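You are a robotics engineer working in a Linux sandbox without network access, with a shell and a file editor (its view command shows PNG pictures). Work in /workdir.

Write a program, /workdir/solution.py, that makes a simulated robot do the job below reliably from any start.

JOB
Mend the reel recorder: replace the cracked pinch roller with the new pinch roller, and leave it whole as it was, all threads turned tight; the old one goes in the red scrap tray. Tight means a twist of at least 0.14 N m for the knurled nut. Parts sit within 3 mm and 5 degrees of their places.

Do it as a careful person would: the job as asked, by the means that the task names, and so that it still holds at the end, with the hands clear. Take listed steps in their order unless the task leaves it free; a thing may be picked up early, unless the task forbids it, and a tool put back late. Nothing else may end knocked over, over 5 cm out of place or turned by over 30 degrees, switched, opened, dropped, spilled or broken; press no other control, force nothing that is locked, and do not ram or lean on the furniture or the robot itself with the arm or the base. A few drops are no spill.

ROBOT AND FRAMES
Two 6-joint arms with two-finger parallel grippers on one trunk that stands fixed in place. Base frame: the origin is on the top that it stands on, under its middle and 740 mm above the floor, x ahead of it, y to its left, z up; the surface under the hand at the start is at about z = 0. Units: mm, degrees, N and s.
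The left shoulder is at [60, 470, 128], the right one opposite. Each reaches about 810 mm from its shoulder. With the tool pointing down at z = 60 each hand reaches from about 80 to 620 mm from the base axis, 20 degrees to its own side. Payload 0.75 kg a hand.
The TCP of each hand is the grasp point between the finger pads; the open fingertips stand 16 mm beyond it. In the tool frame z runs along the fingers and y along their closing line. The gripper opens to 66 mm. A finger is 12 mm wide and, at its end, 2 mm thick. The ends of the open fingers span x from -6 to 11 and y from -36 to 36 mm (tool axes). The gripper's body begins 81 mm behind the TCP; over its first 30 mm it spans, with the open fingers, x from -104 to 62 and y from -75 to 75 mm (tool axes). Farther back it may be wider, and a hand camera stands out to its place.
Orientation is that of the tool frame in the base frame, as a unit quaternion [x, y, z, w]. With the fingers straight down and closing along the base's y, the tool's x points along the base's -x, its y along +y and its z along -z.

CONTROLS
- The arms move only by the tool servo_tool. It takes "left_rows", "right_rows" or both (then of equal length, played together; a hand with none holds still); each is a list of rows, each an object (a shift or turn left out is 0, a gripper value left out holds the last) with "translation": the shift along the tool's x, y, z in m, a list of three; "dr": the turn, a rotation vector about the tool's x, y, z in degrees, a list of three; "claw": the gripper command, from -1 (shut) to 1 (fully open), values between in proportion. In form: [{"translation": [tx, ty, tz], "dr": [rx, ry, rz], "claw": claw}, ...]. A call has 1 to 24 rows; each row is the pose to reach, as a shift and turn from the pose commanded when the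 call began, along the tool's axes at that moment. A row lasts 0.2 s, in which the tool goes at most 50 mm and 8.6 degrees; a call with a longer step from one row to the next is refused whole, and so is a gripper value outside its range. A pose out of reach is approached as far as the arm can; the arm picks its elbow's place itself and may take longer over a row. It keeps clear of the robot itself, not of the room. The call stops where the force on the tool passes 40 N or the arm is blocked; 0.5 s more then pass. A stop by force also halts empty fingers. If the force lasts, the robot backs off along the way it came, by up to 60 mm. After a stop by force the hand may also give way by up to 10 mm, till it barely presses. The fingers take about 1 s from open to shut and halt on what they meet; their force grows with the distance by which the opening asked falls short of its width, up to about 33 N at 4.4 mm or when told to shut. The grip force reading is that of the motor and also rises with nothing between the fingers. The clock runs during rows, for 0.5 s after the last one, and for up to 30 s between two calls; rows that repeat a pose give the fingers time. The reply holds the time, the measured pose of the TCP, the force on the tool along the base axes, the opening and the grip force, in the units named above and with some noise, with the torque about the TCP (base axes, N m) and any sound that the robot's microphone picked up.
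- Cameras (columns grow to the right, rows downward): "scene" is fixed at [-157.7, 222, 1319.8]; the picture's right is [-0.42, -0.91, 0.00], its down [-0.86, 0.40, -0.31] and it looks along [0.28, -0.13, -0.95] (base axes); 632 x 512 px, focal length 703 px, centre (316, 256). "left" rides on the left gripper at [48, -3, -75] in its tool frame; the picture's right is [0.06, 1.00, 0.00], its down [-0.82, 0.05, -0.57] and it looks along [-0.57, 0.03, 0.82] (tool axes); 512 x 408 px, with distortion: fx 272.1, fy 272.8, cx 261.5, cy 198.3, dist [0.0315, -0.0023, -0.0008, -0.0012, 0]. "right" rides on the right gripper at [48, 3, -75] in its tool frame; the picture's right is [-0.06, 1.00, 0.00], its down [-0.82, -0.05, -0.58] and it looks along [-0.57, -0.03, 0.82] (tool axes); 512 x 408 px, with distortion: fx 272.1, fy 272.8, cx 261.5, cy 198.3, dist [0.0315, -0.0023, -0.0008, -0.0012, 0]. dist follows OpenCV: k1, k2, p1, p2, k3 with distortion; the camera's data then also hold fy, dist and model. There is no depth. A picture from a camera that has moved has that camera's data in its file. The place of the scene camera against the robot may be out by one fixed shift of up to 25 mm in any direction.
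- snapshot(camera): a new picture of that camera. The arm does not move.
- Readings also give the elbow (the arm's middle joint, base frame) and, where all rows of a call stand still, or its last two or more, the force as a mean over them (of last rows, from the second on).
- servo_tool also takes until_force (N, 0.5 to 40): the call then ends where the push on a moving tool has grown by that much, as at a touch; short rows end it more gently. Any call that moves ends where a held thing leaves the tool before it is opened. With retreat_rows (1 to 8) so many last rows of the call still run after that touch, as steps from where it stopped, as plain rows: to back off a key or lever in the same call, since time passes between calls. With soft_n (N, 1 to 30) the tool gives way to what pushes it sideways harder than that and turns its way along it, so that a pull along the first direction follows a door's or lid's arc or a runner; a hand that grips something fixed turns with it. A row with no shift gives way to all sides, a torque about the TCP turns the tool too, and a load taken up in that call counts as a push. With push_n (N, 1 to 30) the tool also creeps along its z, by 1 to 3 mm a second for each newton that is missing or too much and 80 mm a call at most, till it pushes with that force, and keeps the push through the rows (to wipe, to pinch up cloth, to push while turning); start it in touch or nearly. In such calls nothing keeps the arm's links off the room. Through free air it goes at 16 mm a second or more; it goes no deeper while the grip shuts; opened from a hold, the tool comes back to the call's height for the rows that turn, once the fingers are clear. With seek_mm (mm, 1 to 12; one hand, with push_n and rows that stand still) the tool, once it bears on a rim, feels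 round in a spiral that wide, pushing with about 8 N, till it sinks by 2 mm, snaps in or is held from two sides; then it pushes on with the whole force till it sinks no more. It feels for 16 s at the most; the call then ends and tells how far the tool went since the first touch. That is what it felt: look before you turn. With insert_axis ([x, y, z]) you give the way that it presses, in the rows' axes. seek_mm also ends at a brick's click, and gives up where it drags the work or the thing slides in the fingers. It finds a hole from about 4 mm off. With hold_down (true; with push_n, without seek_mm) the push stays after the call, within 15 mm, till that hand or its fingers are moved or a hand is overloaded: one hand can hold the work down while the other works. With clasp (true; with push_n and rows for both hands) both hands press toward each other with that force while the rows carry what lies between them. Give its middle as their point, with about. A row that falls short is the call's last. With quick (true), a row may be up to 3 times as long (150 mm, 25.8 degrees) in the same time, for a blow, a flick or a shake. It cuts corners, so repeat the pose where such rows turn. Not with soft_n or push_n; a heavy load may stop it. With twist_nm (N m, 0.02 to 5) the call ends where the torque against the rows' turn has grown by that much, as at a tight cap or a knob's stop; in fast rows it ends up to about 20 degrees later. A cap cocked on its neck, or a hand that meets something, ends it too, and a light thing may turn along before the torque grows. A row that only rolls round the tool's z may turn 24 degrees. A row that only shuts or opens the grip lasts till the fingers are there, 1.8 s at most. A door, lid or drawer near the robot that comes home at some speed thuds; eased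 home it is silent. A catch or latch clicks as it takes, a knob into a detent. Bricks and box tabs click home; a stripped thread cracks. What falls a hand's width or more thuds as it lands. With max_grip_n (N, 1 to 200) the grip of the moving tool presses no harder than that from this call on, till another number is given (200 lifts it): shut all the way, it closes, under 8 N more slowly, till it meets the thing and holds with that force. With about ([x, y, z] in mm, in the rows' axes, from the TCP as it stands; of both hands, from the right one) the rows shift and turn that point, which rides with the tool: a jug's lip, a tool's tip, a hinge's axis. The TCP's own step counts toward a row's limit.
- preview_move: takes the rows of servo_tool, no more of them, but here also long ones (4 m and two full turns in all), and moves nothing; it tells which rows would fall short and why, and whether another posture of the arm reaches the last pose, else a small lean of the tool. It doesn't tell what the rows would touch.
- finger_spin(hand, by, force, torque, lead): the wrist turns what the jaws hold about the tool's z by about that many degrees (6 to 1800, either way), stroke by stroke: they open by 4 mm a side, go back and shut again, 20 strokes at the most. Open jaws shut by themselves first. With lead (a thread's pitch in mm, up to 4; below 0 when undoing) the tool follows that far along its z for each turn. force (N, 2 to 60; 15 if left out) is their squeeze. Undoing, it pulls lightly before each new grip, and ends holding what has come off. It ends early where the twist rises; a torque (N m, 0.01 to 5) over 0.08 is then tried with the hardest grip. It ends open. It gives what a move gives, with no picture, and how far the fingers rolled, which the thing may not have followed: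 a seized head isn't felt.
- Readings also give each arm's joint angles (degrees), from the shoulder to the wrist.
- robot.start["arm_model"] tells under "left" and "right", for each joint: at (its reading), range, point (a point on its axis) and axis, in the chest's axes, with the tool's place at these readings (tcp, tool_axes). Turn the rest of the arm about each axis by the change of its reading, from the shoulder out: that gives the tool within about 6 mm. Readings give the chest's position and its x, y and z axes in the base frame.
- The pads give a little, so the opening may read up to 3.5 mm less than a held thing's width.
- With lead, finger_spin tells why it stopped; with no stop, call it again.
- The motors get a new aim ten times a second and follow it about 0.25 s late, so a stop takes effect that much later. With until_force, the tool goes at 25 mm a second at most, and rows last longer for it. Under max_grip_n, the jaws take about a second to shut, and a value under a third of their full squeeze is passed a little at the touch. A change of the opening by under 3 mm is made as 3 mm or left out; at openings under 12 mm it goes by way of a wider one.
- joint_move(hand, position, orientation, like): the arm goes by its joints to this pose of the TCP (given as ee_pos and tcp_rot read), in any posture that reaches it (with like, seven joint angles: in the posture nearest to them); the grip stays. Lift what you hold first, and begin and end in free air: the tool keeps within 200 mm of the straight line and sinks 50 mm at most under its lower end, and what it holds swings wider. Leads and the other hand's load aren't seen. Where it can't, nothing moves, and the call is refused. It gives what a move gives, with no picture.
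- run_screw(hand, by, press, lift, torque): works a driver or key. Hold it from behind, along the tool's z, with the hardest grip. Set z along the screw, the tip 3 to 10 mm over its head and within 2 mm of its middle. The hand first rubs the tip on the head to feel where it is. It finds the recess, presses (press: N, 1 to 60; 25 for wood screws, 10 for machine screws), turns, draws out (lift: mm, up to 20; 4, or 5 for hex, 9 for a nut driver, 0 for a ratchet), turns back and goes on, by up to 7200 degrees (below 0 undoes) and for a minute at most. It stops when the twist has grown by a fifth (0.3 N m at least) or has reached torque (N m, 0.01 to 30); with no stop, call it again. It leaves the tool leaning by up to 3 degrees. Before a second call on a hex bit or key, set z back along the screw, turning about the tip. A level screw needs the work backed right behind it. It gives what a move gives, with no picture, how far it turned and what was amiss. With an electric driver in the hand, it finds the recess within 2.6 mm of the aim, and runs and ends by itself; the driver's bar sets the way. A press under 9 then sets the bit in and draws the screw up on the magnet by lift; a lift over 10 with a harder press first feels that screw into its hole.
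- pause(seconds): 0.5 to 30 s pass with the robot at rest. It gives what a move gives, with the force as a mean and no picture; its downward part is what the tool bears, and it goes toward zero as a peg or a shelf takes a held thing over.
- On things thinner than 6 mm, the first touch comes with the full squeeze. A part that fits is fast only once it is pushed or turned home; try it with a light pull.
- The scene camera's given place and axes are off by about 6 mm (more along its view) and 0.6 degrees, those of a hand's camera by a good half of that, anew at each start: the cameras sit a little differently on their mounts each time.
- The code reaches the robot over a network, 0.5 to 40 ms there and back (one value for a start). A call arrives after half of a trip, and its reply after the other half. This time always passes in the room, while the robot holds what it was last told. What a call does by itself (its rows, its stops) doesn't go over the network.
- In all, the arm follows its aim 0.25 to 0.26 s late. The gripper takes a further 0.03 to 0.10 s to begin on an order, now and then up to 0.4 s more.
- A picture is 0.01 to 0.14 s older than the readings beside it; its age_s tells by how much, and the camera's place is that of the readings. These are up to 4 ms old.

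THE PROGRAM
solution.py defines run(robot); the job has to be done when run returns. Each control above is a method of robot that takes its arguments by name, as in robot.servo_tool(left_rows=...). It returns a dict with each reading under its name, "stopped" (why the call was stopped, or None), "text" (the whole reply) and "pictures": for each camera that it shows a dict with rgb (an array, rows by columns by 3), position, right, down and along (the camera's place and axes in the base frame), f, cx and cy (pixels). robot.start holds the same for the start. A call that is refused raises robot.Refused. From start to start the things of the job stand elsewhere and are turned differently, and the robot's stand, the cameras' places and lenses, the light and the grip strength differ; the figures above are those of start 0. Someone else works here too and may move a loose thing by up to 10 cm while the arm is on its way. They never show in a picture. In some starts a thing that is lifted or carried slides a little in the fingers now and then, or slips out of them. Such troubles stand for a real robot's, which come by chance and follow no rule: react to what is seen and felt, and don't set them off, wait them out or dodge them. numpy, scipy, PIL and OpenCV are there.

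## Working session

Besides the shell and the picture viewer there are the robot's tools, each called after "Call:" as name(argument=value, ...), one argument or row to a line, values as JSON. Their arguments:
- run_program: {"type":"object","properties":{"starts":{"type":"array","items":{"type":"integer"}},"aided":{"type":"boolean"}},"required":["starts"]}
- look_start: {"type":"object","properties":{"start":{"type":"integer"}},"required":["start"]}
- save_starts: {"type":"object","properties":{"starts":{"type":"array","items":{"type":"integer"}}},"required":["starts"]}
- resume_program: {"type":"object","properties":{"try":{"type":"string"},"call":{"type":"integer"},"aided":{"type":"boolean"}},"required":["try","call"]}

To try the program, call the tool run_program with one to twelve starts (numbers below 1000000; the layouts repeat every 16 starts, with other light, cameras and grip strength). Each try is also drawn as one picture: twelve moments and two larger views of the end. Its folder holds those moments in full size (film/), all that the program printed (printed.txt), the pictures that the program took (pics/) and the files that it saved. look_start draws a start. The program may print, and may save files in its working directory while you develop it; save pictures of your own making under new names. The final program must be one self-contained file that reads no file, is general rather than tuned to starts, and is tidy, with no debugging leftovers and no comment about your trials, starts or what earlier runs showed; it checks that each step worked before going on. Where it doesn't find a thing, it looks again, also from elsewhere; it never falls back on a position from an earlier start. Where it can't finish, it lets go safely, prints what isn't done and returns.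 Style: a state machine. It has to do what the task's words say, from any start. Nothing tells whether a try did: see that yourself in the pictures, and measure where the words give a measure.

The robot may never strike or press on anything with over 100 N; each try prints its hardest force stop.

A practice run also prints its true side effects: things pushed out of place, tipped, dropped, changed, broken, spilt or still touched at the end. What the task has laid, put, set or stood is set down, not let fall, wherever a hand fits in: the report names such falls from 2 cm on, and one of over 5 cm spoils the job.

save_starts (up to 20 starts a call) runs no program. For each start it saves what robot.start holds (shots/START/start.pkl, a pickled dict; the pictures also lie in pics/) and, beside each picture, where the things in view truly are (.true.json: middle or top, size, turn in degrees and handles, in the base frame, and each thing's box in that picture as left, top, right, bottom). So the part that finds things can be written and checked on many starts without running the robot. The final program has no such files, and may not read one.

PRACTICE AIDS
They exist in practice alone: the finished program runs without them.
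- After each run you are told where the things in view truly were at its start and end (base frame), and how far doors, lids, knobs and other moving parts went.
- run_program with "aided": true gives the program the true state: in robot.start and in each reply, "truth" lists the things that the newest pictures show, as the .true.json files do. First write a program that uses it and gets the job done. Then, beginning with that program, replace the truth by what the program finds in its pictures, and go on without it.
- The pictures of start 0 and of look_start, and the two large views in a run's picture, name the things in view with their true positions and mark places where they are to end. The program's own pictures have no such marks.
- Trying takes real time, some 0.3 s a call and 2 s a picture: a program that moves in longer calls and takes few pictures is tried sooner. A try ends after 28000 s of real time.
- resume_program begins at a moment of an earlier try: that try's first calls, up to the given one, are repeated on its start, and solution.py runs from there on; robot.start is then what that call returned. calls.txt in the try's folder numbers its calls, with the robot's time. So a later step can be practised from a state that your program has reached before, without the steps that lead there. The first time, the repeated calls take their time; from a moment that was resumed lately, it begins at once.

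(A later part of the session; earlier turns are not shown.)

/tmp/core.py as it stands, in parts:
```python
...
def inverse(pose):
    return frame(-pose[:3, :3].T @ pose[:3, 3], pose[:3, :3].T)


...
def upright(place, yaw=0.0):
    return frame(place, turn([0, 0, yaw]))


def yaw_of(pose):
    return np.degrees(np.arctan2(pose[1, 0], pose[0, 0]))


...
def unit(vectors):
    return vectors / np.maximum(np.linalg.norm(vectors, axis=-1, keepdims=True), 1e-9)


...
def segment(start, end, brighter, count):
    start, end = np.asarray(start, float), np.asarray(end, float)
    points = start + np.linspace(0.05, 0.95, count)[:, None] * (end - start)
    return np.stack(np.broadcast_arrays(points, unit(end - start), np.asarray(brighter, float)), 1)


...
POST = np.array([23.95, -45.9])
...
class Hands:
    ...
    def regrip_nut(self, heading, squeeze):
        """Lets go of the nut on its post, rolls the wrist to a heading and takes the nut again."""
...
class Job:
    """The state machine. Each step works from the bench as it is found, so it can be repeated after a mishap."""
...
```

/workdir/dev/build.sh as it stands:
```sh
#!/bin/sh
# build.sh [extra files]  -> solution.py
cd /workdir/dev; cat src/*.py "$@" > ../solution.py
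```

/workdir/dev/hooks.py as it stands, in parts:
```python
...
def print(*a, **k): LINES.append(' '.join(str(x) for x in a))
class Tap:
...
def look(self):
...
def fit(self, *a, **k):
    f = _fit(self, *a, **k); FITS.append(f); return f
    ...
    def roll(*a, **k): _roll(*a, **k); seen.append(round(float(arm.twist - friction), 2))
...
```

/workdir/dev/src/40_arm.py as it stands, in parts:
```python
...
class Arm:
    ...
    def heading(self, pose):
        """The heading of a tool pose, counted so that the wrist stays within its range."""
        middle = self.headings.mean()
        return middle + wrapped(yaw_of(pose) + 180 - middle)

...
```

Call:
run_program(
  starts=[12,18,22,23,24,25,26,27,28,29,30,31],
  aided=true,
)

```text
start 12: the program ran to its end; ended at 616 s after 485 calls; force stops 0; side effects: none; picture: runs/026_start12/film.png
truly, at the start (base frame, mm): reel recorder middle [251.0, 72.0, 58.0], turned -76.0 degrees; new pinch roller middle [149.0, 242.0, 19.0], turned -76.0 degrees; head cover middle [209.0, 61.0, 90.0], turned -76.0 degrees; red scrap tray top [265.0, -152.0, 16.0], turned -76.0 degrees; red scrap tray middle [265.0, -152.0, 22.0], turned -76.0 degrees; recorder project board middle [268.0, 76.0, 6.0], turned -76.0 degrees; recorder leaflet middle [584.0, 44.0, 133.0], turned -89.0 degrees; orange t-shirt middle [470.0, 544.0, 39.0], its own corners (two of the hem, then the upper outer ends) [[465.0, 463.0, 6.0], [447.0, 539.0, 5.0], [568.0, 560.0, 5.0], [397.0, 483.0, 7.0]], the middle of its top edge [523.0, 636.0, 6.0], 17% lying open; wash tub middle [480.0, 535.0, 43.0], turned -90.0 degrees
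truly, at the end (base frame, mm): reel recorder middle [251.0, 73.0, 58.0], turned -76.0 degrees; head cover middle [209.0, 62.0, 90.0], turned -76.0 degrees; cracked pinch roller middle [266.0, -151.0, 23.0], turned -57.0 degrees; red scrap tray top [265.0, -151.0, 16.0], turned -76.0 degrees; red scrap tray middle [265.0, -151.0, 22.0], turned -76.0 degrees; orange t-shirt middle [470.0, 544.0, 39.0], its own corners (two of the hem, then the upper outer ends) [[465.0, 463.0, 6.0], [447.0, 539.0, 5.0], [568.0, 560.0, 5.0], [397.0, 483.0, 7.0]], the middle of its top edge [523.0, 636.0, 6.0], 17% lying open; wash tub middle [480.0, 535.0, 43.0], turned -90.0 degrees; recorder project board middle [268.0, 77.0, 6.0], turned -76.0 degrees
Trouble in the step 'lift off the dust washer': the fingers did not get hold of the dust washer.
Trouble in the step 'lift off the dust washer': the fingers did not get hold of the dust washer.

start 18: the program ran to its end; ended at 570 s after 447 calls; force stops 0; side effects: none; picture: runs/026_start18/film.png
truly, at the start (base frame, mm): reel recorder middle [210.0, -28.0, 58.0], turned -91.0 degrees; new pinch roller middle [157.0, 163.0, 19.0], turned -91.0 degrees; head cover middle [167.0, -27.0, 90.0], turned -91.0 degrees; red scrap tray top [164.0, -247.0, 16.0], turned -91.0 degrees; recorder leaflet middle [495.0, 108.0, 133.0], turned -91.0 degrees; recorder project board middle [228.0, -28.0, 6.0], turned -91.0 degrees; red scrap tray middle [164.0, -247.0, 22.0], turned -91.0 degrees
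truly, at the end (base frame, mm): reel recorder middle [210.0, -28.0, 58.0], turned -91.0 degrees; new pinch roller middle [163.0, -51.0, 81.0], turned -89.0 degrees; knurled nut middle [163.0, -51.0, 101.0], turned -80.0 degrees; head cover middle [167.0, -27.0, 90.0], turned -91.0 degrees; cracked pinch roller middle [164.0, -247.0, 23.0], turned -91.0 degrees; red scrap tray top [164.0, -246.0, 16.0], turned -91.0 degrees; red scrap tray middle [164.0, -246.0, 22.0], turned -91.0 degrees; orange t-shirt middle [420.0, 544.0, 39.0], its own corners (two of the hem, then the upper outer ends) [[416.0, 463.0, 6.0], [397.0, 539.0, 5.0], [518.0, 560.0, 5.0], [347.0, 483.0, 7.0]], the middle of its top edge [473.0, 636.0, 6.0], 17% lying open; wash tub middle [430.0, 535.0, 43.0], turned -90.0 degrees; recorder leaflet middle [495.0, 108.0, 133.0], turned -91.0 degrees; recorder project board middle [228.0, -28.0, 6.0], turned -91.0 degrees

start 22: the program ran to its end; ended at 617 s after 464 calls; force stops 0; side effects: none; picture: runs/026_start22/film.png
truly, at the start (base frame, mm): reel recorder middle [206.0, -46.0, 58.0], turned -97.0 degrees; new pinch roller middle [171.0, 149.0, 19.0], turned -96.0 degrees; head cover middle [164.0, -42.0, 90.0], turned -97.0 degrees; red scrap tray top [140.0, -260.0, 16.0], turned -96.0 degrees; recorder project board middle [224.0, -48.0, 6.0], turned -96.0 degrees; red scrap tray middle [140.0, -260.0, 22.0], turned -96.0 degrees; recorder leaflet middle [598.0, 48.0, 133.0], turned -90.0 degrees
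truly, at the end (base frame, mm): reel recorder middle [206.0, -46.0, 58.0], turned -96.0 degrees; new pinch roller middle [158.0, -65.0, 81.0], turned -102.0 degrees; knurled nut middle [158.0, -65.0, 101.0], turned -86.0 degrees; head cover middle [164.0, -42.0, 90.0], turned -96.0 degrees; cracked pinch roller middle [141.0, -262.0, 23.0], turned -97.0 degrees; red scrap tray top [140.0, -260.0, 16.0], turned -96.0 degrees; red scrap tray middle [140.0, -260.0, 22.0], turned -96.0 degrees; orange t-shirt middle [470.0, 494.0, 39.0], its own corners (two of the hem, then the upper outer ends) [[465.0, 413.0, 6.0], [447.0, 489.0, 5.0], [568.0, 510.0, 5.0], [397.0, 433.0, 7.0]], the middle of its top edge [523.0, 586.0, 6.0], 17% lying open; wash tub middle [480.0, 485.0, 43.0], turned -90.0 degrees; recorder project board middle [224.0, -49.0, 6.0], turned -96.0 degrees

start 23: the program ran to its end; ended at 585 s after 451 calls; force stops 0; side effects: none; picture: runs/026_start23/film.png
truly, at the start (base frame, mm): reel recorder middle [229.0, 40.0, 58.0], turned -80.0 degrees; new pinch roller middle [139.0, 217.0, 19.0], turned -80.0 degrees; head cover middle [186.0, 33.0, 90.0], turned -80.0 degrees; red scrap tray top [226.0, -184.0, 16.0], turned -80.0 degrees; red scrap tray middle [226.0, -184.0, 22.0], turned -80.0 degrees; recorder project board middle [246.0, 43.0, 6.0], turned -80.0 degrees; recorder leaflet middle [553.0, 178.0, 133.0], turned -93.0 degrees
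truly, at the end (base frame, mm): reel recorder middle [229.0, 40.0, 58.0], turned -80.0 degrees; new pinch roller middle [188.0, 9.0, 81.0], turned -79.0 degrees; knurled nut middle [187.0, 8.0, 101.0], turned -71.0 degrees; head cover middle [186.0, 33.0, 90.0], turned -80.0 degrees; cracked pinch roller middle [226.0, -185.0, 23.0], turned -81.0 degrees; red scrap tray top [226.0, -184.0, 16.0], turned -80.0 degrees; red scrap tray middle [226.0, -184.0, 22.0], turned -80.0 degrees; orange t-shirt middle [470.0, 544.0, 39.0], its own corners (two of the hem, then the upper outer ends) [[466.0, 463.0, 6.0], [447.0, 539.0, 5.0], [568.0, 560.0, 5.0], [397.0, 483.0, 7.0]], the middle of its top edge [523.0, 636.0, 6.0], 17% lying open; wash tub middle [480.0, 535.0, 43.0], turned -90.0 degrees; recorder leaflet middle [553.0, 178.0, 133.0], turned -93.0 degrees; recorder project board middle [246.0, 43.0, 6.0], turned -80.0 degrees

start 24: the program ran to its end; ended at 616 s after 490 calls; force stops 0; side effects: none; picture: runs/026_start24/film.png
truly, at the start (base frame, mm): reel recorder middle [246.0, -3.0, 58.0], turned -77.0 degrees; new pinch roller middle [147.0, 168.0, 19.0], turned -77.0 degrees; head cover middle [204.0, -13.0, 90.0], turned -77.0 degrees; red scrap tray top [256.0, -227.0, 16.0], turned -77.0 degrees; red scrap tray middle [256.0, -227.0, 22.0], turned -77.0 degrees; recorder project board middle [264.0, 1.0, 6.0], turned -77.0 degrees; recorder leaflet middle [590.0, -17.0, 133.0], turned -95.0 degrees
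truly, at the end (base frame, mm): reel recorder middle [246.0, -3.0, 58.0], turned -77.0 degrees; new pinch roller middle [207.0, -37.0, 81.0], turned -77.0 degrees; dust washer middle [207.0, -37.0, 91.0], turned -57.0 degrees; knurled nut middle [207.0, -37.0, 101.0], turned -70.0 degrees; head cover middle [204.0, -13.0, 90.0], turned -77.0 degrees; cracked pinch roller middle [257.0, -228.0, 23.0], turned -62.0 degrees; red scrap tray top [256.0, -227.0, 16.0], turned -77.0 degrees; red scrap tray middle [256.0, -227.0, 22.0], turned -77.0 degrees; orange t-shirt middle [470.0, 494.0, 39.0], its own corners (two of the hem, then the upper outer ends) [[465.0, 413.0, 6.0], [447.0, 489.0, 5.0], [568.0, 510.0, 5.0], [397.0, 433.0, 7.0]], the middle of its top edge [523.0, 586.0, 6.0], 17% lying open; wash tub middle [480.0, 485.0, 43.0], turned -90.0 degrees
Trouble in the step 'lift off the dust washer': the fingers did not get hold of the dust washer.

start 25: the program ran to its end; ended at 741 s after 566 calls; force stops 0; side effects: none; picture: runs/026_start25/film.png
truly, at the start (base frame, mm): reel recorder middle [195.0, 11.0, 58.0], turned -94.0 degrees; new pinch roller middle [151.0, 204.0, 19.0], turned -94.0 degrees; head cover middle [152.0, 14.0, 90.0], turned -94.0 degrees; red scrap tray top [138.0, -206.0, 16.0], turned -94.0 degrees; recorder project board middle [213.0, 10.0, 6.0], turned -94.0 degrees; red scrap tray middle [138.0, -206.0, 22.0], turned -94.0 degrees; recorder leaflet middle [563.0, 18.0, 133.0], turned -91.0 degrees; orange t-shirt middle [470.0, 494.0, 39.0], its own corners (two of the hem, then the upper outer ends) [[465.0, 413.0, 6.0], [447.0, 489.0, 5.0], [568.0, 510.0, 5.0], [397.0, 433.0, 7.0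]], the middle of its top edge [523.0, 586.0, 6.0], 17% lying open; wash tub middle [480.0, 485.0, 43.0], turned -90.0 degrees
truly, at the end (base frame, mm): reel recorder middle [195.0, 12.0, 58.0], turned -94.0 degrees; new pinch roller middle [148.0, -9.0, 81.0], turned -48.0 degrees; knurled nut middle [148.0, -9.0, 101.0], turned -85.0 degrees; head cover middle [152.0, 14.0, 90.0], turned -94.0 degrees; cracked pinch roller middle [138.0, -206.0, 23.0], turned -94.0 degrees; red scrap tray top [139.0, -205.0, 16.0], turned -94.0 degrees; orange t-shirt middle [470.0, 494.0, 39.0], its own corners (two of the hem, then the upper outer ends) [[465.0, 413.0, 6.0], [447.0, 489.0, 5.0], [568.0, 510.0, 5.0], [397.0, 433.0, 7.0]], the middle of its top edge [523.0, 586.0, 6.0], 17% lying open; red scrap tray middle [139.0, -205.0, 22.0], turned -94.0 degrees; wash tub middle [480.0, 485.0, 43.0], turned -90.0 degrees
Trouble in the step 'put the dust washer back': the dust washer does not go onto its seat.

start 26: the program ran to its end; ended at 576 s after 454 calls; force stops 0; side effects: none; picture: runs/026_start26/film.png
truly, at the start (base frame, mm): reel recorder middle [255.0, 1.0, 58.0], turned -92.0 degrees; new pinch roller middle [203.0, 193.0, 19.0], turned -92.0 degrees; head cover middle [212.0, 3.0, 90.0], turned -92.0 degrees; red scrap tray top [206.0, -217.0, 16.0], turned -92.0 degrees; red scrap tray middle [206.0, -217.0, 22.0], turned -92.0 degrees; recorder project board middle [273.0, 1.0, 6.0], turned -92.0 degrees; recorder leaflet middle [587.0, -63.0, 133.0], turned -95.0 degrees; orange t-shirt middle [470.0, 444.0, 39.0], its own corners (two of the hem, then the upper outer ends) [[465.0, 363.0, 6.0], [447.0,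 439.0, 5.0], [568.0, 460.0, 5.0], [397.0, 383.0, 7.0]], the middle of its top edge [523.0, 536.0, 6.0], 17% lying open; wash tub middle [480.0, 435.0, 43.0], turned -90.0 degrees
truly, at the end (base frame, mm): reel recorder middle [254.0, 1.0, 58.0], turned -92.0 degrees; new pinch roller middle [208.0, -21.0, 81.0], turned -92.0 degrees; dust washer middle [208.0, -22.0, 91.0], turned -92.0 degrees; knurled nut middle [208.0, -21.0, 101.0], turned -79.0 degrees; head cover middle [212.0, 2.0, 90.0], turned -92.0 degrees; cracked pinch roller middle [209.0, -221.0, 23.0], turned -93.0 degrees; red scrap tray top [206.0, -219.0, 16.0], turned -92.0 degrees; red scrap tray middle [206.0, -219.0, 22.0], turned -92.0 degrees; orange t-shirt middle [470.0, 444.0, 39.0], its own corners (two of the hem, then the upper outer ends) [[465.0, 363.0, 6.0], [447.0, 439.0, 5.0], [568.0, 460.0, 5.0], [397.0, 383.0, 7.0]], the middle of its top edge [523.0, 536.0, 6.0], 17% lying open; wash tub middle [480.0, 435.0, 43.0], turned -90.0 degrees

start 27: the program ran to its end; ended at 602 s after 466 calls; force stops 0; side effects: none; picture: runs/026_start27/film.png
truly, at the start (base frame, mm): reel recorder middle [293.0, -27.0, 58.0], turned -96.0 degrees; new pinch roller middle [257.0, 169.0, 19.0], turned -96.0 degrees; head cover middle [250.0, -22.0, 90.0], turned -96.0 degrees; red scrap tray top [226.0, -240.0, 16.0], turned -96.0 degrees; recorder project board middle [311.0, -28.0, 6.0], turned -96.0 degrees; red scrap tray middle [226.0, -240.0, 22.0], turned -96.0 degrees; recorder leaflet middle [588.0, 27.0, 133.0], turned -89.0 degrees
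truly, at the end (base frame, mm): reel recorder middle [293.0, -27.0, 58.0], turned -96.0 degrees; new pinch roller middle [244.0, -45.0, 81.0], turned -97.0 degrees; head cover middle [250.0, -22.0, 90.0], turned -96.0 degrees; cracked pinch roller middle [227.0, -242.0, 23.0], turned -87.0 degrees; red scrap tray top [227.0, -240.0, 16.0], turned -96.0 degrees; red scrap tray middle [227.0, -240.0, 22.0], turned -96.0 degrees; orange t-shirt middle [470.0, 494.0, 39.0], its own corners (two of the hem, then the upper outer ends) [[465.0, 413.0, 6.0], [447.0, 489.0, 5.0], [568.0, 510.0, 5.0], [397.0, 433.0, 7.0]], the middle of its top edge [523.0, 586.0, 6.0], 17% lying open; wash tub middle [480.0, 485.0, 43.0], turned -90.0 degrees; recorder project board middle [311.0, -29.0, 6.0], turned -96.0 degrees

start 28: the program ran to its end; ended at 668 s after 510 calls; force stops 0; side effects: none; picture: runs/026_start28/film.png
truly, at the start (base frame, mm): reel recorder middle [251.0, 72.0, 58.0], turned -76.0 degrees; new pinch roller middle [149.0, 242.0, 19.0], turned -76.0 degrees; head cover middle [209.0, 61.0, 90.0], turned -76.0 degrees; red scrap tray top [265.0, -152.0, 16.0], turned -76.0 degrees; red scrap tray middle [265.0, -152.0, 22.0], turned -76.0 degrees; recorder project board middle [269.0, 76.0, 6.0], turned -76.0 degrees; recorder leaflet middle [584.0, 44.0, 133.0], turned -89.0 degrees; orange t-shirt middle [470.0, 544.0, 39.0], its own corners (two of the hem, then the upper outer ends) [[466.0, 463.0, 6.0], [447.0, 539.0, 5.0], [568.0, 560.0, 5.0], [397.0, 483.0, 7.0]], the middle of its top edge [523.0, 636.0, 6.0], 17% lying open; wash tub middle [480.0, 535.0, 43.0], turned -90.0 degrees
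truly, at the end (base frame, mm): reel recorder middle [251.0, 73.0, 58.0], turned -76.0 degrees; head cover middle [209.0, 62.0, 90.0], turned -76.0 degrees; cracked pinch roller middle [267.0, -154.0, 23.0], turned -76.0 degrees; red scrap tray top [265.0, -151.0, 16.0], turned -76.0 degrees; red scrap tray middle [265.0, -151.0, 22.0], turned -76.0 degrees; orange t-shirt middle [470.0, 544.0, 39.0], its own corners (two of the hem, then the upper outer ends) [[466.0, 463.0, 6.0], [447.0, 539.0, 5.0], [568.0, 560.0, 5.0], [397.0, 483.0, 7.0]], the middle of its top edge [523.0, 636.0, 6.0], 17% lying open; wash tub middle [480.0, 535.0, 43.0], turned -90.0 degrees; recorder project board middle [269.0, 77.0, 6.0], turned -76.0 degrees

start 29: the program ran to its end; ended at 580 s after 448 calls; force stops 0; side effects: none; picture: runs/026_start29/film.png
truly, at the start (base frame, mm): reel recorder middle [200.0, 33.0, 58.0], turned -92.0 degrees; new pinch roller middle [150.0, 225.0, 19.0], turned -92.0 degrees; head cover middle [157.0, 34.0, 90.0], turned -92.0 degrees; red scrap tray top [150.0, -186.0, 16.0], turned -92.0 degrees; recorder leaflet middle [582.0, -34.0, 133.0], turned -83.0 degrees; recorder project board middle [218.0, 32.0, 6.0], turned -92.0 degrees; red scrap tray middle [150.0, -186.0, 22.0], turned -92.0 degrees; orange t-shirt middle [470.0, 494.0, 39.0], its own corners (two of the hem, then the upper outer ends) [[465.0, 413.0, 6.0], [447.0, 489.0, 5.0], [568.0, 510.0, 5.0], [397.0, 433.0, 7.0]], the middle of its top edge [523.0, 586.0, 6.0], 17% lying open; wash tub middle [480.0, 485.0, 43.0], turned -90.0 degrees
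truly, at the end (base frame, mm): reel recorder middle [200.0, 32.0, 58.0], turned -92.0 degrees; new pinch roller middle [153.0, 10.0, 81.0], turned -89.0 degrees; knurled nut middle [153.0, 10.0, 101.0], turned -86.0 degrees; head cover middle [157.0, 34.0, 90.0], turned -92.0 degrees; cracked pinch roller middle [150.0, -186.0, 23.0], turned -92.0 degrees; red scrap tray top [150.0, -186.0, 16.0], turned -92.0 degrees; red scrap tray middle [150.0, -186.0, 22.0], turned -92.0 degrees; wash tub middle [480.0, 485.0, 43.0], turned -90.0 degrees; recorder project board middle [218.0, 32.0, 6.0], turned -92.0 degrees

start 30: the program ran to its end; ended at 605 s after 477 calls; force stops 0; side effects: none; picture: runs/026_start30/film.png
truly, at the start (base frame, mm): reel recorder middle [261.0, -68.0, 58.0], turned -80.0 degrees; new pinch roller middle [171.0, 109.0, 19.0], turned -80.0 degrees; head cover middle [219.0, -76.0, 90.0], turned -80.0 degrees; red scrap tray top [259.0, -292.0, 16.0], turned -80.0 degrees; orange t-shirt middle [470.0, 494.0, 39.0], its own corners (two of the hem, then the upper outer ends) [[465.0, 413.0, 6.0], [447.0, 489.0, 5.0], [568.0, 510.0, 5.0], [397.0, 433.0, 7.0]], the middle of its top edge [523.0, 586.0, 6.0], 17% lying open; wash tub middle [480.0, 485.0, 43.0], turned -90.0 degrees; red scrap tray middle [259.0, -292.0, 22.0], turned -80.0 degrees; recorder project board middle [279.0, -65.0, 6.0], turned -80.0 degrees
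truly, at the end (base frame, mm): reel recorder middle [261.0, -68.0, 58.0], turned -80.0 degrees; new pinch roller middle [220.0, -100.0, 81.0], turned -67.0 degrees; head cover middle [219.0, -75.0, 90.0], turned -80.0 degrees; cracked pinch roller middle [259.0, -291.0, 23.0], turned -79.0 degrees; red scrap tray top [260.0, -292.0, 16.0], turned -80.0 degrees; red scrap tray middle [260.0, -292.0, 22.0], turned -80.0 degrees; orange t-shirt middle [470.0, 494.0, 39.0], its own corners (two of the hem, then the upper outer ends) [[465.0, 413.0, 6.0], [447.0, 489.0, 5.0], [568.0, 510.0, 5.0], [397.0, 433.0, 7.0]], the middle of its top edge [523.0, 586.0, 6.0], 17% lying open; wash tub middle [480.0, 485.0, 43.0], turned -90.0 degrees; recorder project board middle [279.0, -64.0, 6.0], turned -80.0 degrees

start 31: the program ran to its end; ended at 602 s after 466 calls; force stops 0; side effects: none; picture: runs/026_start31/film.png
truly, at the start (base frame, mm): reel recorder middle [216.0, -19.0, 58.0], turned -92.0 degrees; new pinch roller middle [165.0, 173.0, 19.0], turned -92.0 degrees; head cover middle [173.0, -18.0, 90.0], turned -92.0 degrees; red scrap tray top [167.0, -238.0, 16.0], turned -92.0 degrees; recorder project board middle [234.0, -20.0, 6.0], turned -92.0 degrees; red scrap tray middle [167.0, -238.0, 22.0], turned -92.0 degrees; recorder leaflet middle [517.0, -11.0, 133.0], turned -99.0 degrees
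truly, at the end (base frame, mm): reel recorder middle [216.0, -19.0, 58.0], turned -92.0 degrees; new pinch roller middle [169.0, -42.0, 81.0], turned -92.0 degrees; knurled nut middle [169.0, -42.0, 101.0], turned -85.0 degrees; head cover middle [173.0, -18.0, 90.0], turned -92.0 degrees; cracked pinch roller middle [167.0, -238.0, 23.0], turned -92.0 degrees; red scrap tray top [167.0, -238.0, 16.0], turned -92.0 degrees; orange t-shirt middle [420.0, 494.0, 39.0], its own corners (two of the hem, then the upper outer ends) [[415.0, 413.0, 6.0], [397.0, 489.0, 5.0], [518.0, 510.0, 5.0], [347.0, 433.0, 7.0]], the middle of its top edge [473.0, 586.0, 6.0], 17% lying open; red scrap tray middle [167.0, -238.0, 22.0], turned -92.0 degrees; wash tub middle [430.0, 485.0, 43.0], turned -90.0 degrees; recorder project board middle [234.0, -20.0, 6.0], turned -92.0 degrees
```

```bash
cd /workdir/dev; python3 summ.py 026
```

```text
026_start12 OK calls 485 t=616.1 lo tw ['[0.18, 0.23, 0.28] '] snap ['12']
      TROUBLE the fingers did not get hold of the dust washer.; TROUBLE the fingers did not get hold of the dust washer.; #315 slide dust wa NO x-0.1 z0.2 p0.3
026_start18 OK calls 447 t=569.9 lo tw ['[0.24] '] snap ['8']
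      #38 slide head co ok x-0.7 z-2.6 p-0.0
026_start22 OK calls 464 t=616.6 lo tw ['[0.33] '] snap ['8']
      #294 slide dust wa NO x-0.4 z0.2 p0.6
026_start23 OK calls 451 t=584.6 lo tw ['[0.23, 0.25] '] snap ['8']
026_start24 OK calls 490 t=616.2 lo tw ['[0.21, 0.22, 0.23, 0.2, 0.35] '] snap ['8']
      #44 slide head co ok x0.1 z3.3 p0.5; TROUBLE the fingers did not get hold of the dust washer.; #205 miss cracked; #315 slide knurled ok x0.0 z2.3 p-0.1; #447 slide head co ok x0.4 z14.9 p-0.3
026_start25 OK calls 566 t=741.4 lo tw ['[0.23, 0.27] '] snap ['12']
      #39 slide head co ok x1.8 z24.1 p2.6; #294 lower dust wa F; #295 slide dust wa ok x0.2 z-3.0 p0.8; #325 lower dust wa F; TROUBLE the dust washer does not go onto its seat.; #371 lower dust wa F
026_start26 OK calls 454 t=575.5 lo tw ['[0.18, 0.28] '] snap ['8']
026_start27 OK calls 466 t=601.8 lo tw ['[0.22, 0.25] '] snap ['4']
026_start28 OK calls 510 t=668.4 lo tw ['[0.2, 0.21, 0.2, 0.18, 0.1, 0.13, 0.13, 0.04, 0.06, -0.12, -0.09, 0.05, 0.08, 0.18] '] snap ['12']
      #336 slide knurled ok x-3.1 z1.1 p-0.8
026_start29 OK calls 448 t=580.0 lo tw ['[0.21, 0.17, 0.22, 0.24, 0.4] '] snap ['16']
026_start30 OK calls 477 t=605.5 lo tw ['[0.21, 0.24, 0.23, 0.25] '] snap ['8']
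      #456 slide head co ok x0.6 z4.3 p1.3
026_start31 OK calls 466 t=601.8 lo tw ['[0.24, 0.19, 0.19, 0.24, 0.36] '] snap ['16']
```

```bash
cd /workdir/runs; echo == 28; awk '/ start_nut/,/ fit_cover/' 026_start28/log.txt | cut -c1-150; for s in 12 24; do echo == $s; awk '/ remove_washer/,/ fit_roller/' 026_start$s/log.txt | cut -c1-150 | head -24; done; echo == 25; awk '/ fit_washer/,/ start_nut/' 026_start25/log.txt | cut -c1-150
```

```text
== 28
#308 t=403.8 start_nut
  #313 find knurled ok [-199.1   29.7   12.3] n=89 s=0.91 fits=1 err [ 0.7  0.5 -0.2] tilt 0 cpu 0.0
  #315 find knurled ok [-199.2   29.8   12.2] n=87 s=0.89 fits=1 err [ 0.6  0.5 -0.3] tilt 0 cpu 0.0
  #318 find knurled ok [-199.6   29.8   12.3] n=87 s=0.88 fits=1 err [ 0.3  0.6 -0.2] tilt 0 cpu 0.0
  #319 grip knurled open 22.1 force 32.9 held [ 0.2  0.  18.4]
  #321 hand knurled ok d=[-0.   0.  -0.1  0.  -0.4  0. ] n=72 s=0.99 fits=1 err [0.3 1.3 0.9] tilt 0 open 22.1
  #325 hand knurled ok d=[ 0.5 -0.1 -0.7 -0.   0.8  0. ] n=47 s=0.64 fits=7 err [ 0.  -0.3  0.6] tilt 0 open 22.1
  #327 hand knurled ok d=[ 0.4 -0.  -0.5 -0.   0.7  0. ] n=45 s=0.62 fits=8 err [ 0.8 -0.2  1.2] tilt 1 open 22.1
  #335 lower knurled ok=True calls 4 off [ 2.1 -1.5  1.4]
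  #336 hand knurled ok d=[-3.1 -0.2  1.1 -0.1 -0.8  0. ] n=63 s=0.83 fits=9 err [0.2 0.2 0.6] tilt 0 open 22.4
  #337 press 2 moved [-0.  -0.1 -0.1] F [-2.3, 3.6, 0.7]
  #339 press -4 moved [0.2 0.5 1.3] F [-4.7, 15.5, -24.6]
  #340 press -4 moved [-0.1  0.2  0.5] F [-3.8, 10.4, -22.9]
#340 t=446.7 tighten_nut
  #344 find knurled ok [ 23.9 -45.9 101.4] n=80 s=0.81 fits=1 err [ 0.4  0.2 -0.1] tilt 0 cpu 0.0
  #352 find knurled ok [ 23.9 -45.9 101. ] n=76 s=0.77 fits=1 err [0.4 0.2 0.5] tilt 0 cpu 0.0
  #360 find knurled ok [ 23.9 -45.9 100.3] n=72 s=0.73 fits=1 err [ 0.4  0.2 -0.2] tilt 0 cpu 0.0
  #367 find knurled ok [ 23.9 -45.9  99.9] n=76 s=0.78 fits=1 err [0.4 0.2 0.4] tilt 0 cpu 0.0
  #374 find knurled ok [ 23.9 -45.9  99.5] n=74 s=0.76 fits=1 err [ 0.4  0.2 -0. ] tilt 0 cpu 0.0
  #384 find knurled ok [ 23.9 -45.9  98.9] n=75 s=0.76 fits=1 err [0.4 0.2 0.4] tilt 0 cpu 0.0
  #393 find knurled ok [ 23.9 -45.9  98.3] n=77 s=0.78 fits=1 err [ 0.4  0.2 -0.2] tilt 0 cpu 0.0
  #402 find knurled ok [ 23.9 -45.9  97.9] n=75 s=0.77 fits=1 err [0.4 0.2 0.4] tilt 0 cpu 0.0
  #409 find knurled ok [ 23.9 -45.9  97.3] n=82 s=0.84 fits=1 err [ 0.4  0.2 -0.2] tilt 0 cpu 0.0
  #418 find knurled ok [ 23.9 -45.9  96.9] n=79 s=0.81 fits=1 err [0.4 0.2 0.4] tilt 0 cpu 0.0
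  #425 find knurled ok [ 23.9 -45.9  96.2] n=79 s=0.80 fits=1 err [-0.6  0.4 -0.3] tilt 0 cpu 0.0
  #433 find knurled ok [ 23.9 -45.9  95.9] n=81 s=0.83 fits=1 err [-0.6  0.4  0.4] tilt 0 cpu 0.0
  #443 find knurled ok [ 23.9 -45.9  95.8] n=88 s=0.89 fits=1 err [-0.6  0.4  0.3] tilt 0 cpu 0.0
twists [0.2, 0.21, 0.2, 0.18, 0.1, 0.13, 0.13, 0.04, 0.06, -0.12, -0.09, 0.05, 0.08, 0.18] friction 0.06
  #464 find knurled ok [ 23.9 -45.9  95.8] n=78 s=0.80 fits=3 err [-0.6  0.4  0.3] tilt 0 cpu 0.0
#464 t=610.6 fit_cover
== 12
#178 t=247.1 remove_washer
  #182 find dust wa ok [ 23.9 -45.9  87.3] n=60 s=0.91 fits=1 err [0.4 0.2 0.3] tilt 0 cpu 0.0
  #184 find dust wa ok [ 23.9 -45.9  87. ] n=54 s=0.81 fits=1 err [0.4 0.2 0. ] tilt 0 cpu 0.0
  #186 find dust wa ok [ 23.9 -45.9  87. ] n=53 s=0.84 fits=1 err [ 0.4  0.2 -0. ] tilt 0 cpu 0.0
  #187 grip dust wa open 22.5 force 19.1 held [-2.2 -0.  15.4]
Trouble in the step 'lift off the dust washer': the fingers did not get hold of the dust washer.
#190 t=261.6 remove_washer
  #192 find dust wa ok [ 23.9 -45.9  86.6] n=56 s=0.89 fits=6 err [ 0.4  0.2 -0.4] tilt 0 cpu 0.1
  #195 find dust wa ok [ 23.9 -45.9  86.9] n=60 s=0.91 fits=1 err [ 0.4  0.2 -0.1] tilt 0 cpu 0.0
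  #197 find dust wa ok [ 23.9 -45.9  86.8] n=56 s=0.84 fits=1 err [ 0.4  0.2 -0.2] tilt 0 cpu 0.0
  #199 find dust wa ok [ 23.9 -45.9  86.8] n=51 s=0.82 fits=1 err [ 0.4  0.2 -0.2] tilt 0 cpu 0.0
  #200 grip dust wa open 22.5 force 19.1 held [-1.2 -0.  15.6]
Trouble in the step 'lift off the dust washer': the fingers did not get hold of the dust washer.
#203 t=274.1 remove_washer
  #205 find dust wa ok [ 23.9 -45.9  87.1] n=60 s=0.87 fits=6 err [0.4 0.2 0.1] tilt 0 cpu 0.1
  #208 find dust wa ok [ 23.9 -45.9  87.2] n=61 s=0.92 fits=1 err [0.4 0.2 0.2] tilt 0 cpu 0.0
  #210 find dust wa ok [ 23.9 -45.9  87. ] n=56 s=0.85 fits=1 err [0.4 0.2 0. ] tilt 0 cpu 0.0
  #213 find dust wa ok [ 23.9 -45.9  86.9] n=52 s=0.84 fits=1 err [ 0.4  0.2 -0.1] tilt 0 cpu 0.0
  #214 grip dust wa open 19.2 force 18.6 held [-0.8  0.  18.6]
  #216 press -5 moved [ 0.4 -0.   3.4] F [-1.4, 3.0, -7.9]
  #217 press -5 moved [ 0.1 -0.2  3.4] F [1.7, -6.9, -2.6]
  #219 hand dust wa ok d=[-0.3 -0.1 -0.1 -0.   0.3 -0. ] n=69 s=0.95 fits=1 err [ 0.4 -0.1 -0. ] tilt 0 open 18.9
  #222 hand dust wa ok d=[ 0.1  0.  -0.2  0.  -0.  -0. ] n=69 s=0.95 fits=1 err [0.9 1.8 0.2] tilt 0 open 18.9
  #228 find dust wa ok [-260.5   30.1   12.4] n=98 s=1.00 fits=1 err [0.5 2.2 0.4] tilt 0 cpu 0.0
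== 24
#166 t=231.2 remove_washer
  #170 find dust wa ok [ 23.9 -45.9  87.7] n=56 s=0.85 fits=1 err [-0.4 -0.3  0.7] tilt 0 cpu 0.0
  #172 find dust wa ok [ 23.9 -45.9  87.2] n=58 s=0.87 fits=1 err [-0.4 -0.3  0.2] tilt 0 cpu 0.0
  #174 find dust wa ok [ 23.9 -45.9  87.1] n=49 s=0.74 fits=1 err [-0.4 -0.3  0.1] tilt 0 cpu 0.0
  #175 grip dust wa open 22.5 force 19.0 held [-0.9 -0.  15.6]
Trouble in the step 'lift off the dust washer': the fingers did not get hold of the dust washer.
#178 t=244.8 remove_washer
  #180 find dust wa ok [ 23.9 -45.9  87.3] n=49 s=0.74 fits=6 err [-0.4 -0.3  0.3] tilt 0 cpu 0.1
  #183 find dust wa ok [ 23.9 -45.9  87.7] n=54 s=0.82 fits=1 err [-0.4 -0.3  0.7] tilt 0 cpu 0.0
  #185 find dust wa ok [ 23.9 -45.9  87.3] n=53 s=0.79 fits=1 err [-0.4 -0.3  0.3] tilt 0 cpu 0.0
  #187 find dust wa ok [ 23.9 -45.9  87.4] n=48 s=0.73 fits=1 err [-0.4 -0.3  0.4] tilt 0 cpu 0.0
  #188 grip dust wa open 19.5 force 17.8 held [ 0.2  0.  16.6]
  #190 press -5 moved [-0.8  0.4  4.1] F [-1.3, -1.9, -5.6]
  #192 hand dust wa ok d=[ 0.8 -0.   0.2  0.   1.2 -0. ] n=62 s=0.85 fits=1 err [-0.7 -0.5  0.7] tilt 0 open 19.5
  #195 hand dust wa ok d=[-0.2  0.  -0.1  0.  -1.2 -0. ] n=69 s=0.95 fits=1 err [-0.7 -1.7  0.2] tilt 1 open 19.5
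  #201 find dust wa ok [249.8  30.4  11.9] n=85 s=0.86 fits=1 err [-1.  -2.1 -0.1] tilt 0 cpu 0.0
#201 t=266.1 scrap_roller
  #205 find cracked NO [ 23.9 -45.9  74. ] n=75 s=0.87 fits=3 err [-0.4 -0.3 -0.5] tilt 0 cpu 0.3
  #207 find cracked ok [ 23.9 -45.9  74.3] n=74 s=0.88 fits=9 err [-0.4 -0.3 -0.2] tilt 0 cpu 0.1
  #210 find cracked ok [ 23.9 -45.9  73.9] n=78 s=0.89 fits=1 err [-0.4 -0.3 -0.6] tilt 0 cpu 0.0
  #212 find cracked ok [ 23.9 -45.9  73.9] n=69 s=0.84 fits=1 err [-0.4 -0.3 -0.6] tilt 0 cpu 0.0
  #214 find cracked ok [ 23.9 -45.9  73.6] n=69 s=0.81 fits=1 err [-0.4 -0.3 -0.9] tilt 0 cpu 0.0
  #215 grip cracked open 22.5 force 19.1 held [ 0.6  0.  17.4]
  #217 press -5 moved [-0.5  0.6  1.7] F [-0.7, 0.7, -9.2]
== 25
#264 t=340.7 fit_washer
  #272 find dust wa ok [250.4  30.3  12.3] n=84 s=0.86 fits=1 err [ 0.  -1.2  0.3] tilt 0 cpu 0.0
  #274 find dust wa ok [250.   30.3  12.2] n=98 s=0.99 fits=1 err [-0.4 -1.3  0.2] tilt 0 cpu 0.0
  #276 find dust wa ok [250.1  30.2  12.1] n=98 s=0.99 fits=1 err [-0.3 -1.4  0.1] tilt 0 cpu 0.0
  #277 grip dust wa open 20.2 force 19.1 held [ 0.1 -0.  17.3]
  #279 hand dust wa ok d=[-0.1  0.   0.   0.  -0.1  0. ] n=74 s=0.96 fits=1 err [ 0.1 -1.1  0. ] tilt 0 open 20.2
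  #283 hand dust wa ok d=[ 0.2 -0.  -0.2 -0.   1.2  0. ] n=59 s=0.77 fits=1 err [-0.2  0.1 -0.3] tilt 0 open 20.2
  #285 hand dust wa ok d=[-0.1 -0.   0.   0.  -0.5 -0. ] n=74 s=0.96 fits=1 err [-0.1  0.1  0.1] tilt 1 open 20.2
  #294 lower dust wa ok=False calls 6 off [-0.8  0.   5. ]
  #295 hand dust wa ok d=[ 0.2  0.  -3.   0.1  0.8 -0. ] n=38 s=0.84 fits=7 err [ 0.2 -0.4  0.1] tilt 1 open 20.2
  #297 hand dust wa ok d=[-0.2 -0.   0.3  0.  -0.2 -0. ] n=65 s=0.84 fits=1 err [-0.4 -0.3 -0. ] tilt 1 open 20.2
  #299 hand dust wa ok d=[ 0.  -0.  -0.1  0.  -0.4 -0. ] n=67 s=0.87 fits=1 err [ 0.1 -0.4  0.2] tilt 1 open 20.2
  #307 lower dust wa ok=True calls 6 off [-0.1 -0.4  2.1]
  #308 hand dust wa ok d=[ 0.1  0.  -0.1  0.   0.8 -0. ] n=40 s=0.89 fits=8 err [ 0.3  0.1 -0. ] tilt 1 open 20.2
  #310 hand dust wa ok d=[-0.  -0.  -0.   0.  -0.3 -0. ] n=60 s=0.78 fits=1 err [ 0.2 -0.4 -0.3] tilt 1 open 20.2
  #312 hand dust wa ok d=[ 0.1  0.  -0.1  0.   0.2 -0. ] n=71 s=0.92 fits=1 err [ 0.1 -0.7  0.2] tilt 1 open 20.2
  #325 lower dust wa ok=False calls 6 off [-0.4 -0.7  2.5]
  #326 hand dust wa ok d=[-0.   0.   0.1  0.   0.1 -0. ] n=38 s=0.84 fits=8 err [ 0.4 -0.1  0.2] tilt 0 open 20.2
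  #328 hand dust wa ok d=[-0.1 -0.1  0.2  0.  -0.3 -0. ] n=62 s=0.81 fits=1 err [0.2 0.1 0.1] tilt 1 open 20.2
  #330 hand dust wa ok d=[ 0.1  0.  -0.1  0.   0.2 -0. ] n=70 s=0.91 fits=1 err [0.6 0.  0.2] tilt 1 open 20.2
  #338 lower dust wa ok=True calls 6 off [-0.3 -0.4  2.2]
  #339 hand dust wa ok d=[ 0.1  0.  -0.1  0.   0.3 -0. ] n=40 s=0.89 fits=8 err [ 0.3 -0.1  0.1] tilt 0 open 20.2
Trouble in the step 'put the dust washer back': the dust washer does not go onto its seat.
#341 t=445.5 fit_washer
  #344 hand dust wa ok d=[-0.1 -0.   0.1  0.  -0.2 -0. ] n=61 s=0.79 fits=1 err [-0.1 -0.1  0.3] tilt 1 open 20.2
  #346 hand dust wa ok d=[ 0.   0.  -0.   0.   0.1 -0. ] n=74 s=0.96 fits=1 err [ 0.7 -0.3  0.1] tilt 1 open 20.2
  #354 lower dust wa ok=True calls 7 off [-0.6 -0.7  2. ]
  #355 hand dust wa ok d=[ 0.1  0.  -0.1 -0.   0.4  0. ] n=41 s=0.91 fits=8 err [ 0.2 -0.7  0.2] tilt 0 open 20.2
  #357 hand dust wa ok d=[-0.1 -0.   0.   0.  -0.2 -0. ] n=67 s=0.87 fits=1 err [ 0.5 -0.3 -0.2] tilt 0 open 20.2
  #360 hand dust wa ok d=[ 0.1  0.  -0.1  0.   0.1 -0. ] n=72 s=0.94 fits=1 err [ 0.2 -0.4  0.4] tilt 1 open 20.2
  #371 lower dust wa ok=False calls 6 off [-0.5 -0.3  2.3]
  #372 hand dust wa ok d=[ 0.   0.   0.1 -0.   0.5  0. ] n=39 s=0.89 fits=8 err [ 0.3 -0.8  0.2] tilt 0 open 19.8
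  #374 hand dust wa ok d=[-0.  -0.   0.1  0.  -0.  -0. ] n=63 s=0.83 fits=1 err [ 0.2 -0.8 -0.2] tilt 1 open 19.8
  #381 hand dust wa ok d=[ 0.1  0.   0.2  0.  -0.4 -0. ] n=62 s=0.87 fits=1 err [ 0.3 -0.5  0.3] tilt 1 open 18.7
  #390 lower dust wa ok=True calls 6 off [-0.1 -0.7  1.9]
  #391 hand dust wa ok d=[-0.   0.1  0.1 -0.   0.1  0. ] n=35 s=0.88 fits=8 err [ 0.4 -0.  -0.2] tilt 1 open 18.7
  #395 find dust wa ok [ 23.9 -45.9  87. ] n=73 s=0.95 fits=6 err [ 0.7 -0.4 -0. ] tilt 0 cpu 0.1
#395 t=517.4 start_nut
```

```bash
cd /workdir/dev; cat > x2.py <<'E'
RESUME = ('026_start28', 340)
def polygon(r,z,per=4):
    a=np.radians(np.arange(13)*30); c=np.stack([r*np.cos(a),r*np.sin(a),0*a+z],1)
    return np.concatenate([segment(c[k]+(c[k+1]-c[k])*.12,c[k+1]-(c[k+1]-c[k])*.12,unit((c[k]+c[k+1])*[1,1,0]),per) for k in range(12)])
def nut_yaw(H):
    nut=H.bench.nut; v=H.look(); old=nut.edges
    nut.edges=np.concatenate([polygon(12.45,11),polygon(12.45,1.9)])
    f=max([nut.fit(v,upright((*POST,95.6),y),[.5,.5,1,.3,.3,8],(3,2,2,2)) for y in range(0,30,5)],key=lambda f:f.count)
    nut.edges=old
    return 'nut %.1f (n %d) hand %.1f held %s'%(yaw_of(f.pose)%30,f.count,H.arm.heading(v.tool),(inverse(v.tool)@f.pose)[:3,3])
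def wrench(self, friction):
    H=self.hands; arm=H.arm
    print('start',nut_yaw(H),'tw %.2f'%arm.twist,'friction %.2f'%friction)
    for k in range(16):
        arm.roll(1.5,hold=2); t=arm.twist
        print('on  tw %.2f'%t,'open',arm.opening,'j7 %.1f'%arm.angles[5],nut_yaw(H))
        if t>0.48: break
    H.regrip_nut(arm.headings.mean(),200)
    print('regrip',nut_yaw(H),'tw %.2f'%arm.twist)
    for k in range(24):
        arm.roll(-1.0,hold=2); t=arm.twist
        print('off tw %.2f'%t,'open',arm.opening,'j7 %.1f'%arm.angles[5],nut_yaw(H))
    raise KeyError
Job.wrench = wrench
E
./build.sh hooks.py x2.py
```

```text
(no output)
```

Call:
resume_program(
  try="026_start28",
  call=340,
  aided=true,
)

```text
start 28: the program ran to its end; ended at 654 s after 198 calls; force stops 0; side effects: tr nut is still touched; picture: runs/027_start28/film.png
truly, at the start (base frame, mm): reel recorder middle [251.0, 72.0, 58.0], turned -76.0 degrees; new pinch roller middle [149.0, 242.0, 19.0], turned -76.0 degrees; head cover middle [209.0, 61.0, 90.0], turned -76.0 degrees; red scrap tray top [265.0, -152.0, 16.0], turned -76.0 degrees; red scrap tray middle [265.0, -152.0, 22.0], turned -76.0 degrees; recorder project board middle [269.0, 76.0, 6.0], turned -76.0 degrees; recorder leaflet middle [584.0, 44.0, 133.0], turned -89.0 degrees; orange t-shirt middle [470.0, 544.0, 39.0], its own corners (two of the hem, then the upper outer ends) [[466.0, 463.0, 6.0], [447.0, 539.0, 5.0], [568.0, 560.0, 5.0], [397.0, 483.0, 7.0]], the middle of its top edge [523.0, 636.0, 6.0], 17% lying open; wash tub middle [480.0, 535.0, 43.0], turned -90.0 degrees
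truly, at the end (base frame, mm): reel recorder middle [251.0, 73.0, 58.0], turned -76.0 degrees; new pinch roller middle [212.0, 38.0, 81.0], turned -66.0 degrees; dust washer middle [212.0, 38.0, 91.0], turned -76.0 degrees; knurled nut middle [212.0, 38.0, 101.0], turned 95.0 degrees; head cover middle [292.0, 320.0, 36.0], turned -76.0 degrees; cracked pinch roller middle [267.0, -153.0, 23.0], turned -76.0 degrees; red scrap tray top [265.0, -151.0, 16.0], turned -76.0 degrees; recorder project board middle [269.0, 77.0, 6.0], turned -76.0 degrees; red scrap tray middle [265.0, -151.0, 22.0], turned -76.0 degrees; recorder leaflet middle [584.0, 44.0, 133.0], turned -89.0 degrees
wrench(np.median(running)) >= self.LEAST_TIGHT:
         ~~~~~~~~~~~^^^^^^^^^^^^^^^^^^^^
  File "solution.py", line 1727, in wrench
    raise KeyError
KeyError
```

```bash
cd /workdir/runs; grep -v " find " 027_start28/log.txt | cut -c1-150 | head -50
```

```text
#340 t=0 tighten_nut
start nut 11.5 (n 40) hand 60.3 held [-0.2  0.  17.2] tw 0.03 friction 0.06
on  tw 0.12 open 23.5 j7 55.1 nut 8.2 (n 39) hand 59.3 held [-0.4  0.1 17.2]
on  tw 0.07 open 23.2 j7 53.3 nut 13.0 (n 40) hand 57.5 held [-0.5 -0.  17.1]
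on  tw 0.05 open 23.2 j7 52.0 nut 9.3 (n 41) hand 56.2 held [-0.8  0.  17.2]
on  tw 0.03 open 23.0 j7 50.5 nut 8.5 (n 42) hand 54.7 held [-1.1 -0.  17.1]
on  tw 0.02 open 22.7 j7 49.0 nut 9.1 (n 38) hand 53.0 held [-1.4 -0.1 17.2]
on  tw 0.05 open 22.4 j7 47.5 nut 8.0 (n 40) hand 51.5 held [-1.6 -0.1 17.2]
on  tw 0.03 open 22.4 j7 46.2 nut 9.2 (n 38) hand 50.3 held [-1.7 -0.  17.3]
on  tw 0.13 open 22.1 j7 44.5 nut 8.8 (n 36) hand 48.6 held [-1.5  0.  17.3]
on  tw 0.20 open 22.1 j7 43.4 nut 8.7 (n 33) hand 47.7 held [-1.6  0.1 17.2]
on  tw 0.24 open 22.1 j7 41.9 nut 7.9 (n 34) hand 46.2 held [-1.5  0.1 17.2]
on  tw 0.30 open 22.1 j7 41.0 nut 10.6 (n 34) hand 45.2 held [-1.3  0.2 17.2]
on  tw 0.30 open 22.1 j7 39.6 nut 7.0 (n 32) hand 43.8 held [-1.4  0.1 17.3]
on  tw 0.30 open 22.1 j7 38.2 nut 4.7 (n 35) hand 42.3 held [-1.3  0.1 17.2]
on  tw 0.29 open 22.1 j7 36.5 nut 4.1 (n 32) hand 40.7 held [-1.3  0.2 17.2]
on  tw 0.29 open 22.1 j7 35.0 nut 1.6 (n 32) hand 39.3 held [-1.3  0.1 17.1]
on  tw 0.32 open 22.1 j7 33.3 nut 30.0 (n 29) hand 37.5 held [-1.3  0.1 17.1]
regrip nut 0.1 (n 42) hand 59.9 held [ 1.4  0.1 17.5] tw 0.01
off tw -0.17 open 24.0 j7 56.0 nut 0.6 (n 42) hand 60.0 held [ 1.4  0.1 17.5]
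off tw -0.28 open 24.0 j7 56.4 nut 1.1 (n 41) hand 60.4 held [ 1.4  0.1 17.4]
off tw -0.30 open 24.0 j7 57.8 nut 1.7 (n 41) hand 61.8 held [ 1.4  0.1 17.5]
off tw -0.27 open 24.0 j7 58.6 nut 2.7 (n 40) hand 62.6 held [ 1.4  0.1 17.5]
off tw -0.25 open 24.0 j7 59.5 nut 3.6 (n 40) hand 63.3 held [ 1.3  0.1 17.5]
off tw -0.29 open 24.0 j7 60.8 nut 4.1 (n 40) hand 64.7 held [ 1.3  0.1 17.5]
off tw -0.29 open 24.0 j7 61.6 nut 4.9 (n 39) hand 65.5 held [ 1.3  0.1 17.5]
off tw -0.28 open 24.0 j7 62.3 nut 5.8 (n 40) hand 66.2 held [ 1.3  0.1 17.4]
off tw -0.27 open 24.0 j7 63.8 nut 7.0 (n 39) hand 67.7 held [ 1.3  0.1 17.4]
off tw -0.29 open 24.0 j7 64.6 nut 7.7 (n 41) hand 68.5 held [ 1.3  0.1 17.4]
off tw -0.25 open 23.8 j7 65.4 nut 9.0 (n 43) hand 69.4 held [ 1.3  0.1 17.4]
off tw -0.25 open 23.8 j7 66.6 nut 10.0 (n 41) hand 70.5 held [ 1.3  0.1 17.4]
off tw -0.27 open 23.8 j7 67.5 nut 10.3 (n 42) hand 71.4 held [ 1.2  0.1 17.7]
off tw -0.22 open 23.8 j7 68.8 nut 9.2 (n 42) hand 72.7 held [ 1.2  0.1 17.6]
off tw -0.23 open 23.8 j7 69.9 nut 12.5 (n 42) hand 73.8 held [ 1.2  0.1 17.6]
off tw -0.22 open 23.8 j7 71.1 nut 13.0 (n 42) hand 74.9 held [ 1.2  0.1 17.6]
off tw -0.21 open 23.8 j7 72.0 nut 13.8 (n 39) hand 75.9 held [ 1.2  0.1 17.6]
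off tw -0.17 open 23.8 j7 72.9 nut 15.9 (n 40) hand 76.9 held [ 1.2  0.1 17.6]
off tw -0.19 open 23.8 j7 74.0 nut 15.7 (n 36) hand 78.0 held [ 1.2  0.1 17.6]
off tw -0.17 open 23.8 j7 75.0 nut 15.2 (n 39) hand 79.0 held [ 1.2  0.1 17.6]
off tw -0.17 open 23.8 j7 75.8 nut 18.3 (n 41) hand 79.6 held [ 1.2  0.1 17.6]
off tw -0.13 open 23.8 j7 77.2 nut 20.1 (n 38) hand 81.0 held [ 1.3  0.1 17.5]
off tw -0.14 open 23.8 j7 77.8 nut 20.1 (n 38) hand 81.7 held [ 1.2  0.  17.6]
off tw -0.12 open 23.8 j7 79.2 nut 20.2 (n 38) hand 83.1 held [ 1.2  0.1 17.6]
CRASH Traceback (most recent call last):
  File "solution.py", line 1697, in run
    try: job.run()
         ~~~~~~~^^
  File "solution.py", line 1402, in run
    self.state = getattr(self, self.state.name.lower())()
                 ~~~~~~~~~~~~~~~~~~~~~~~~~~~~~~~~~~~~~~^^
```

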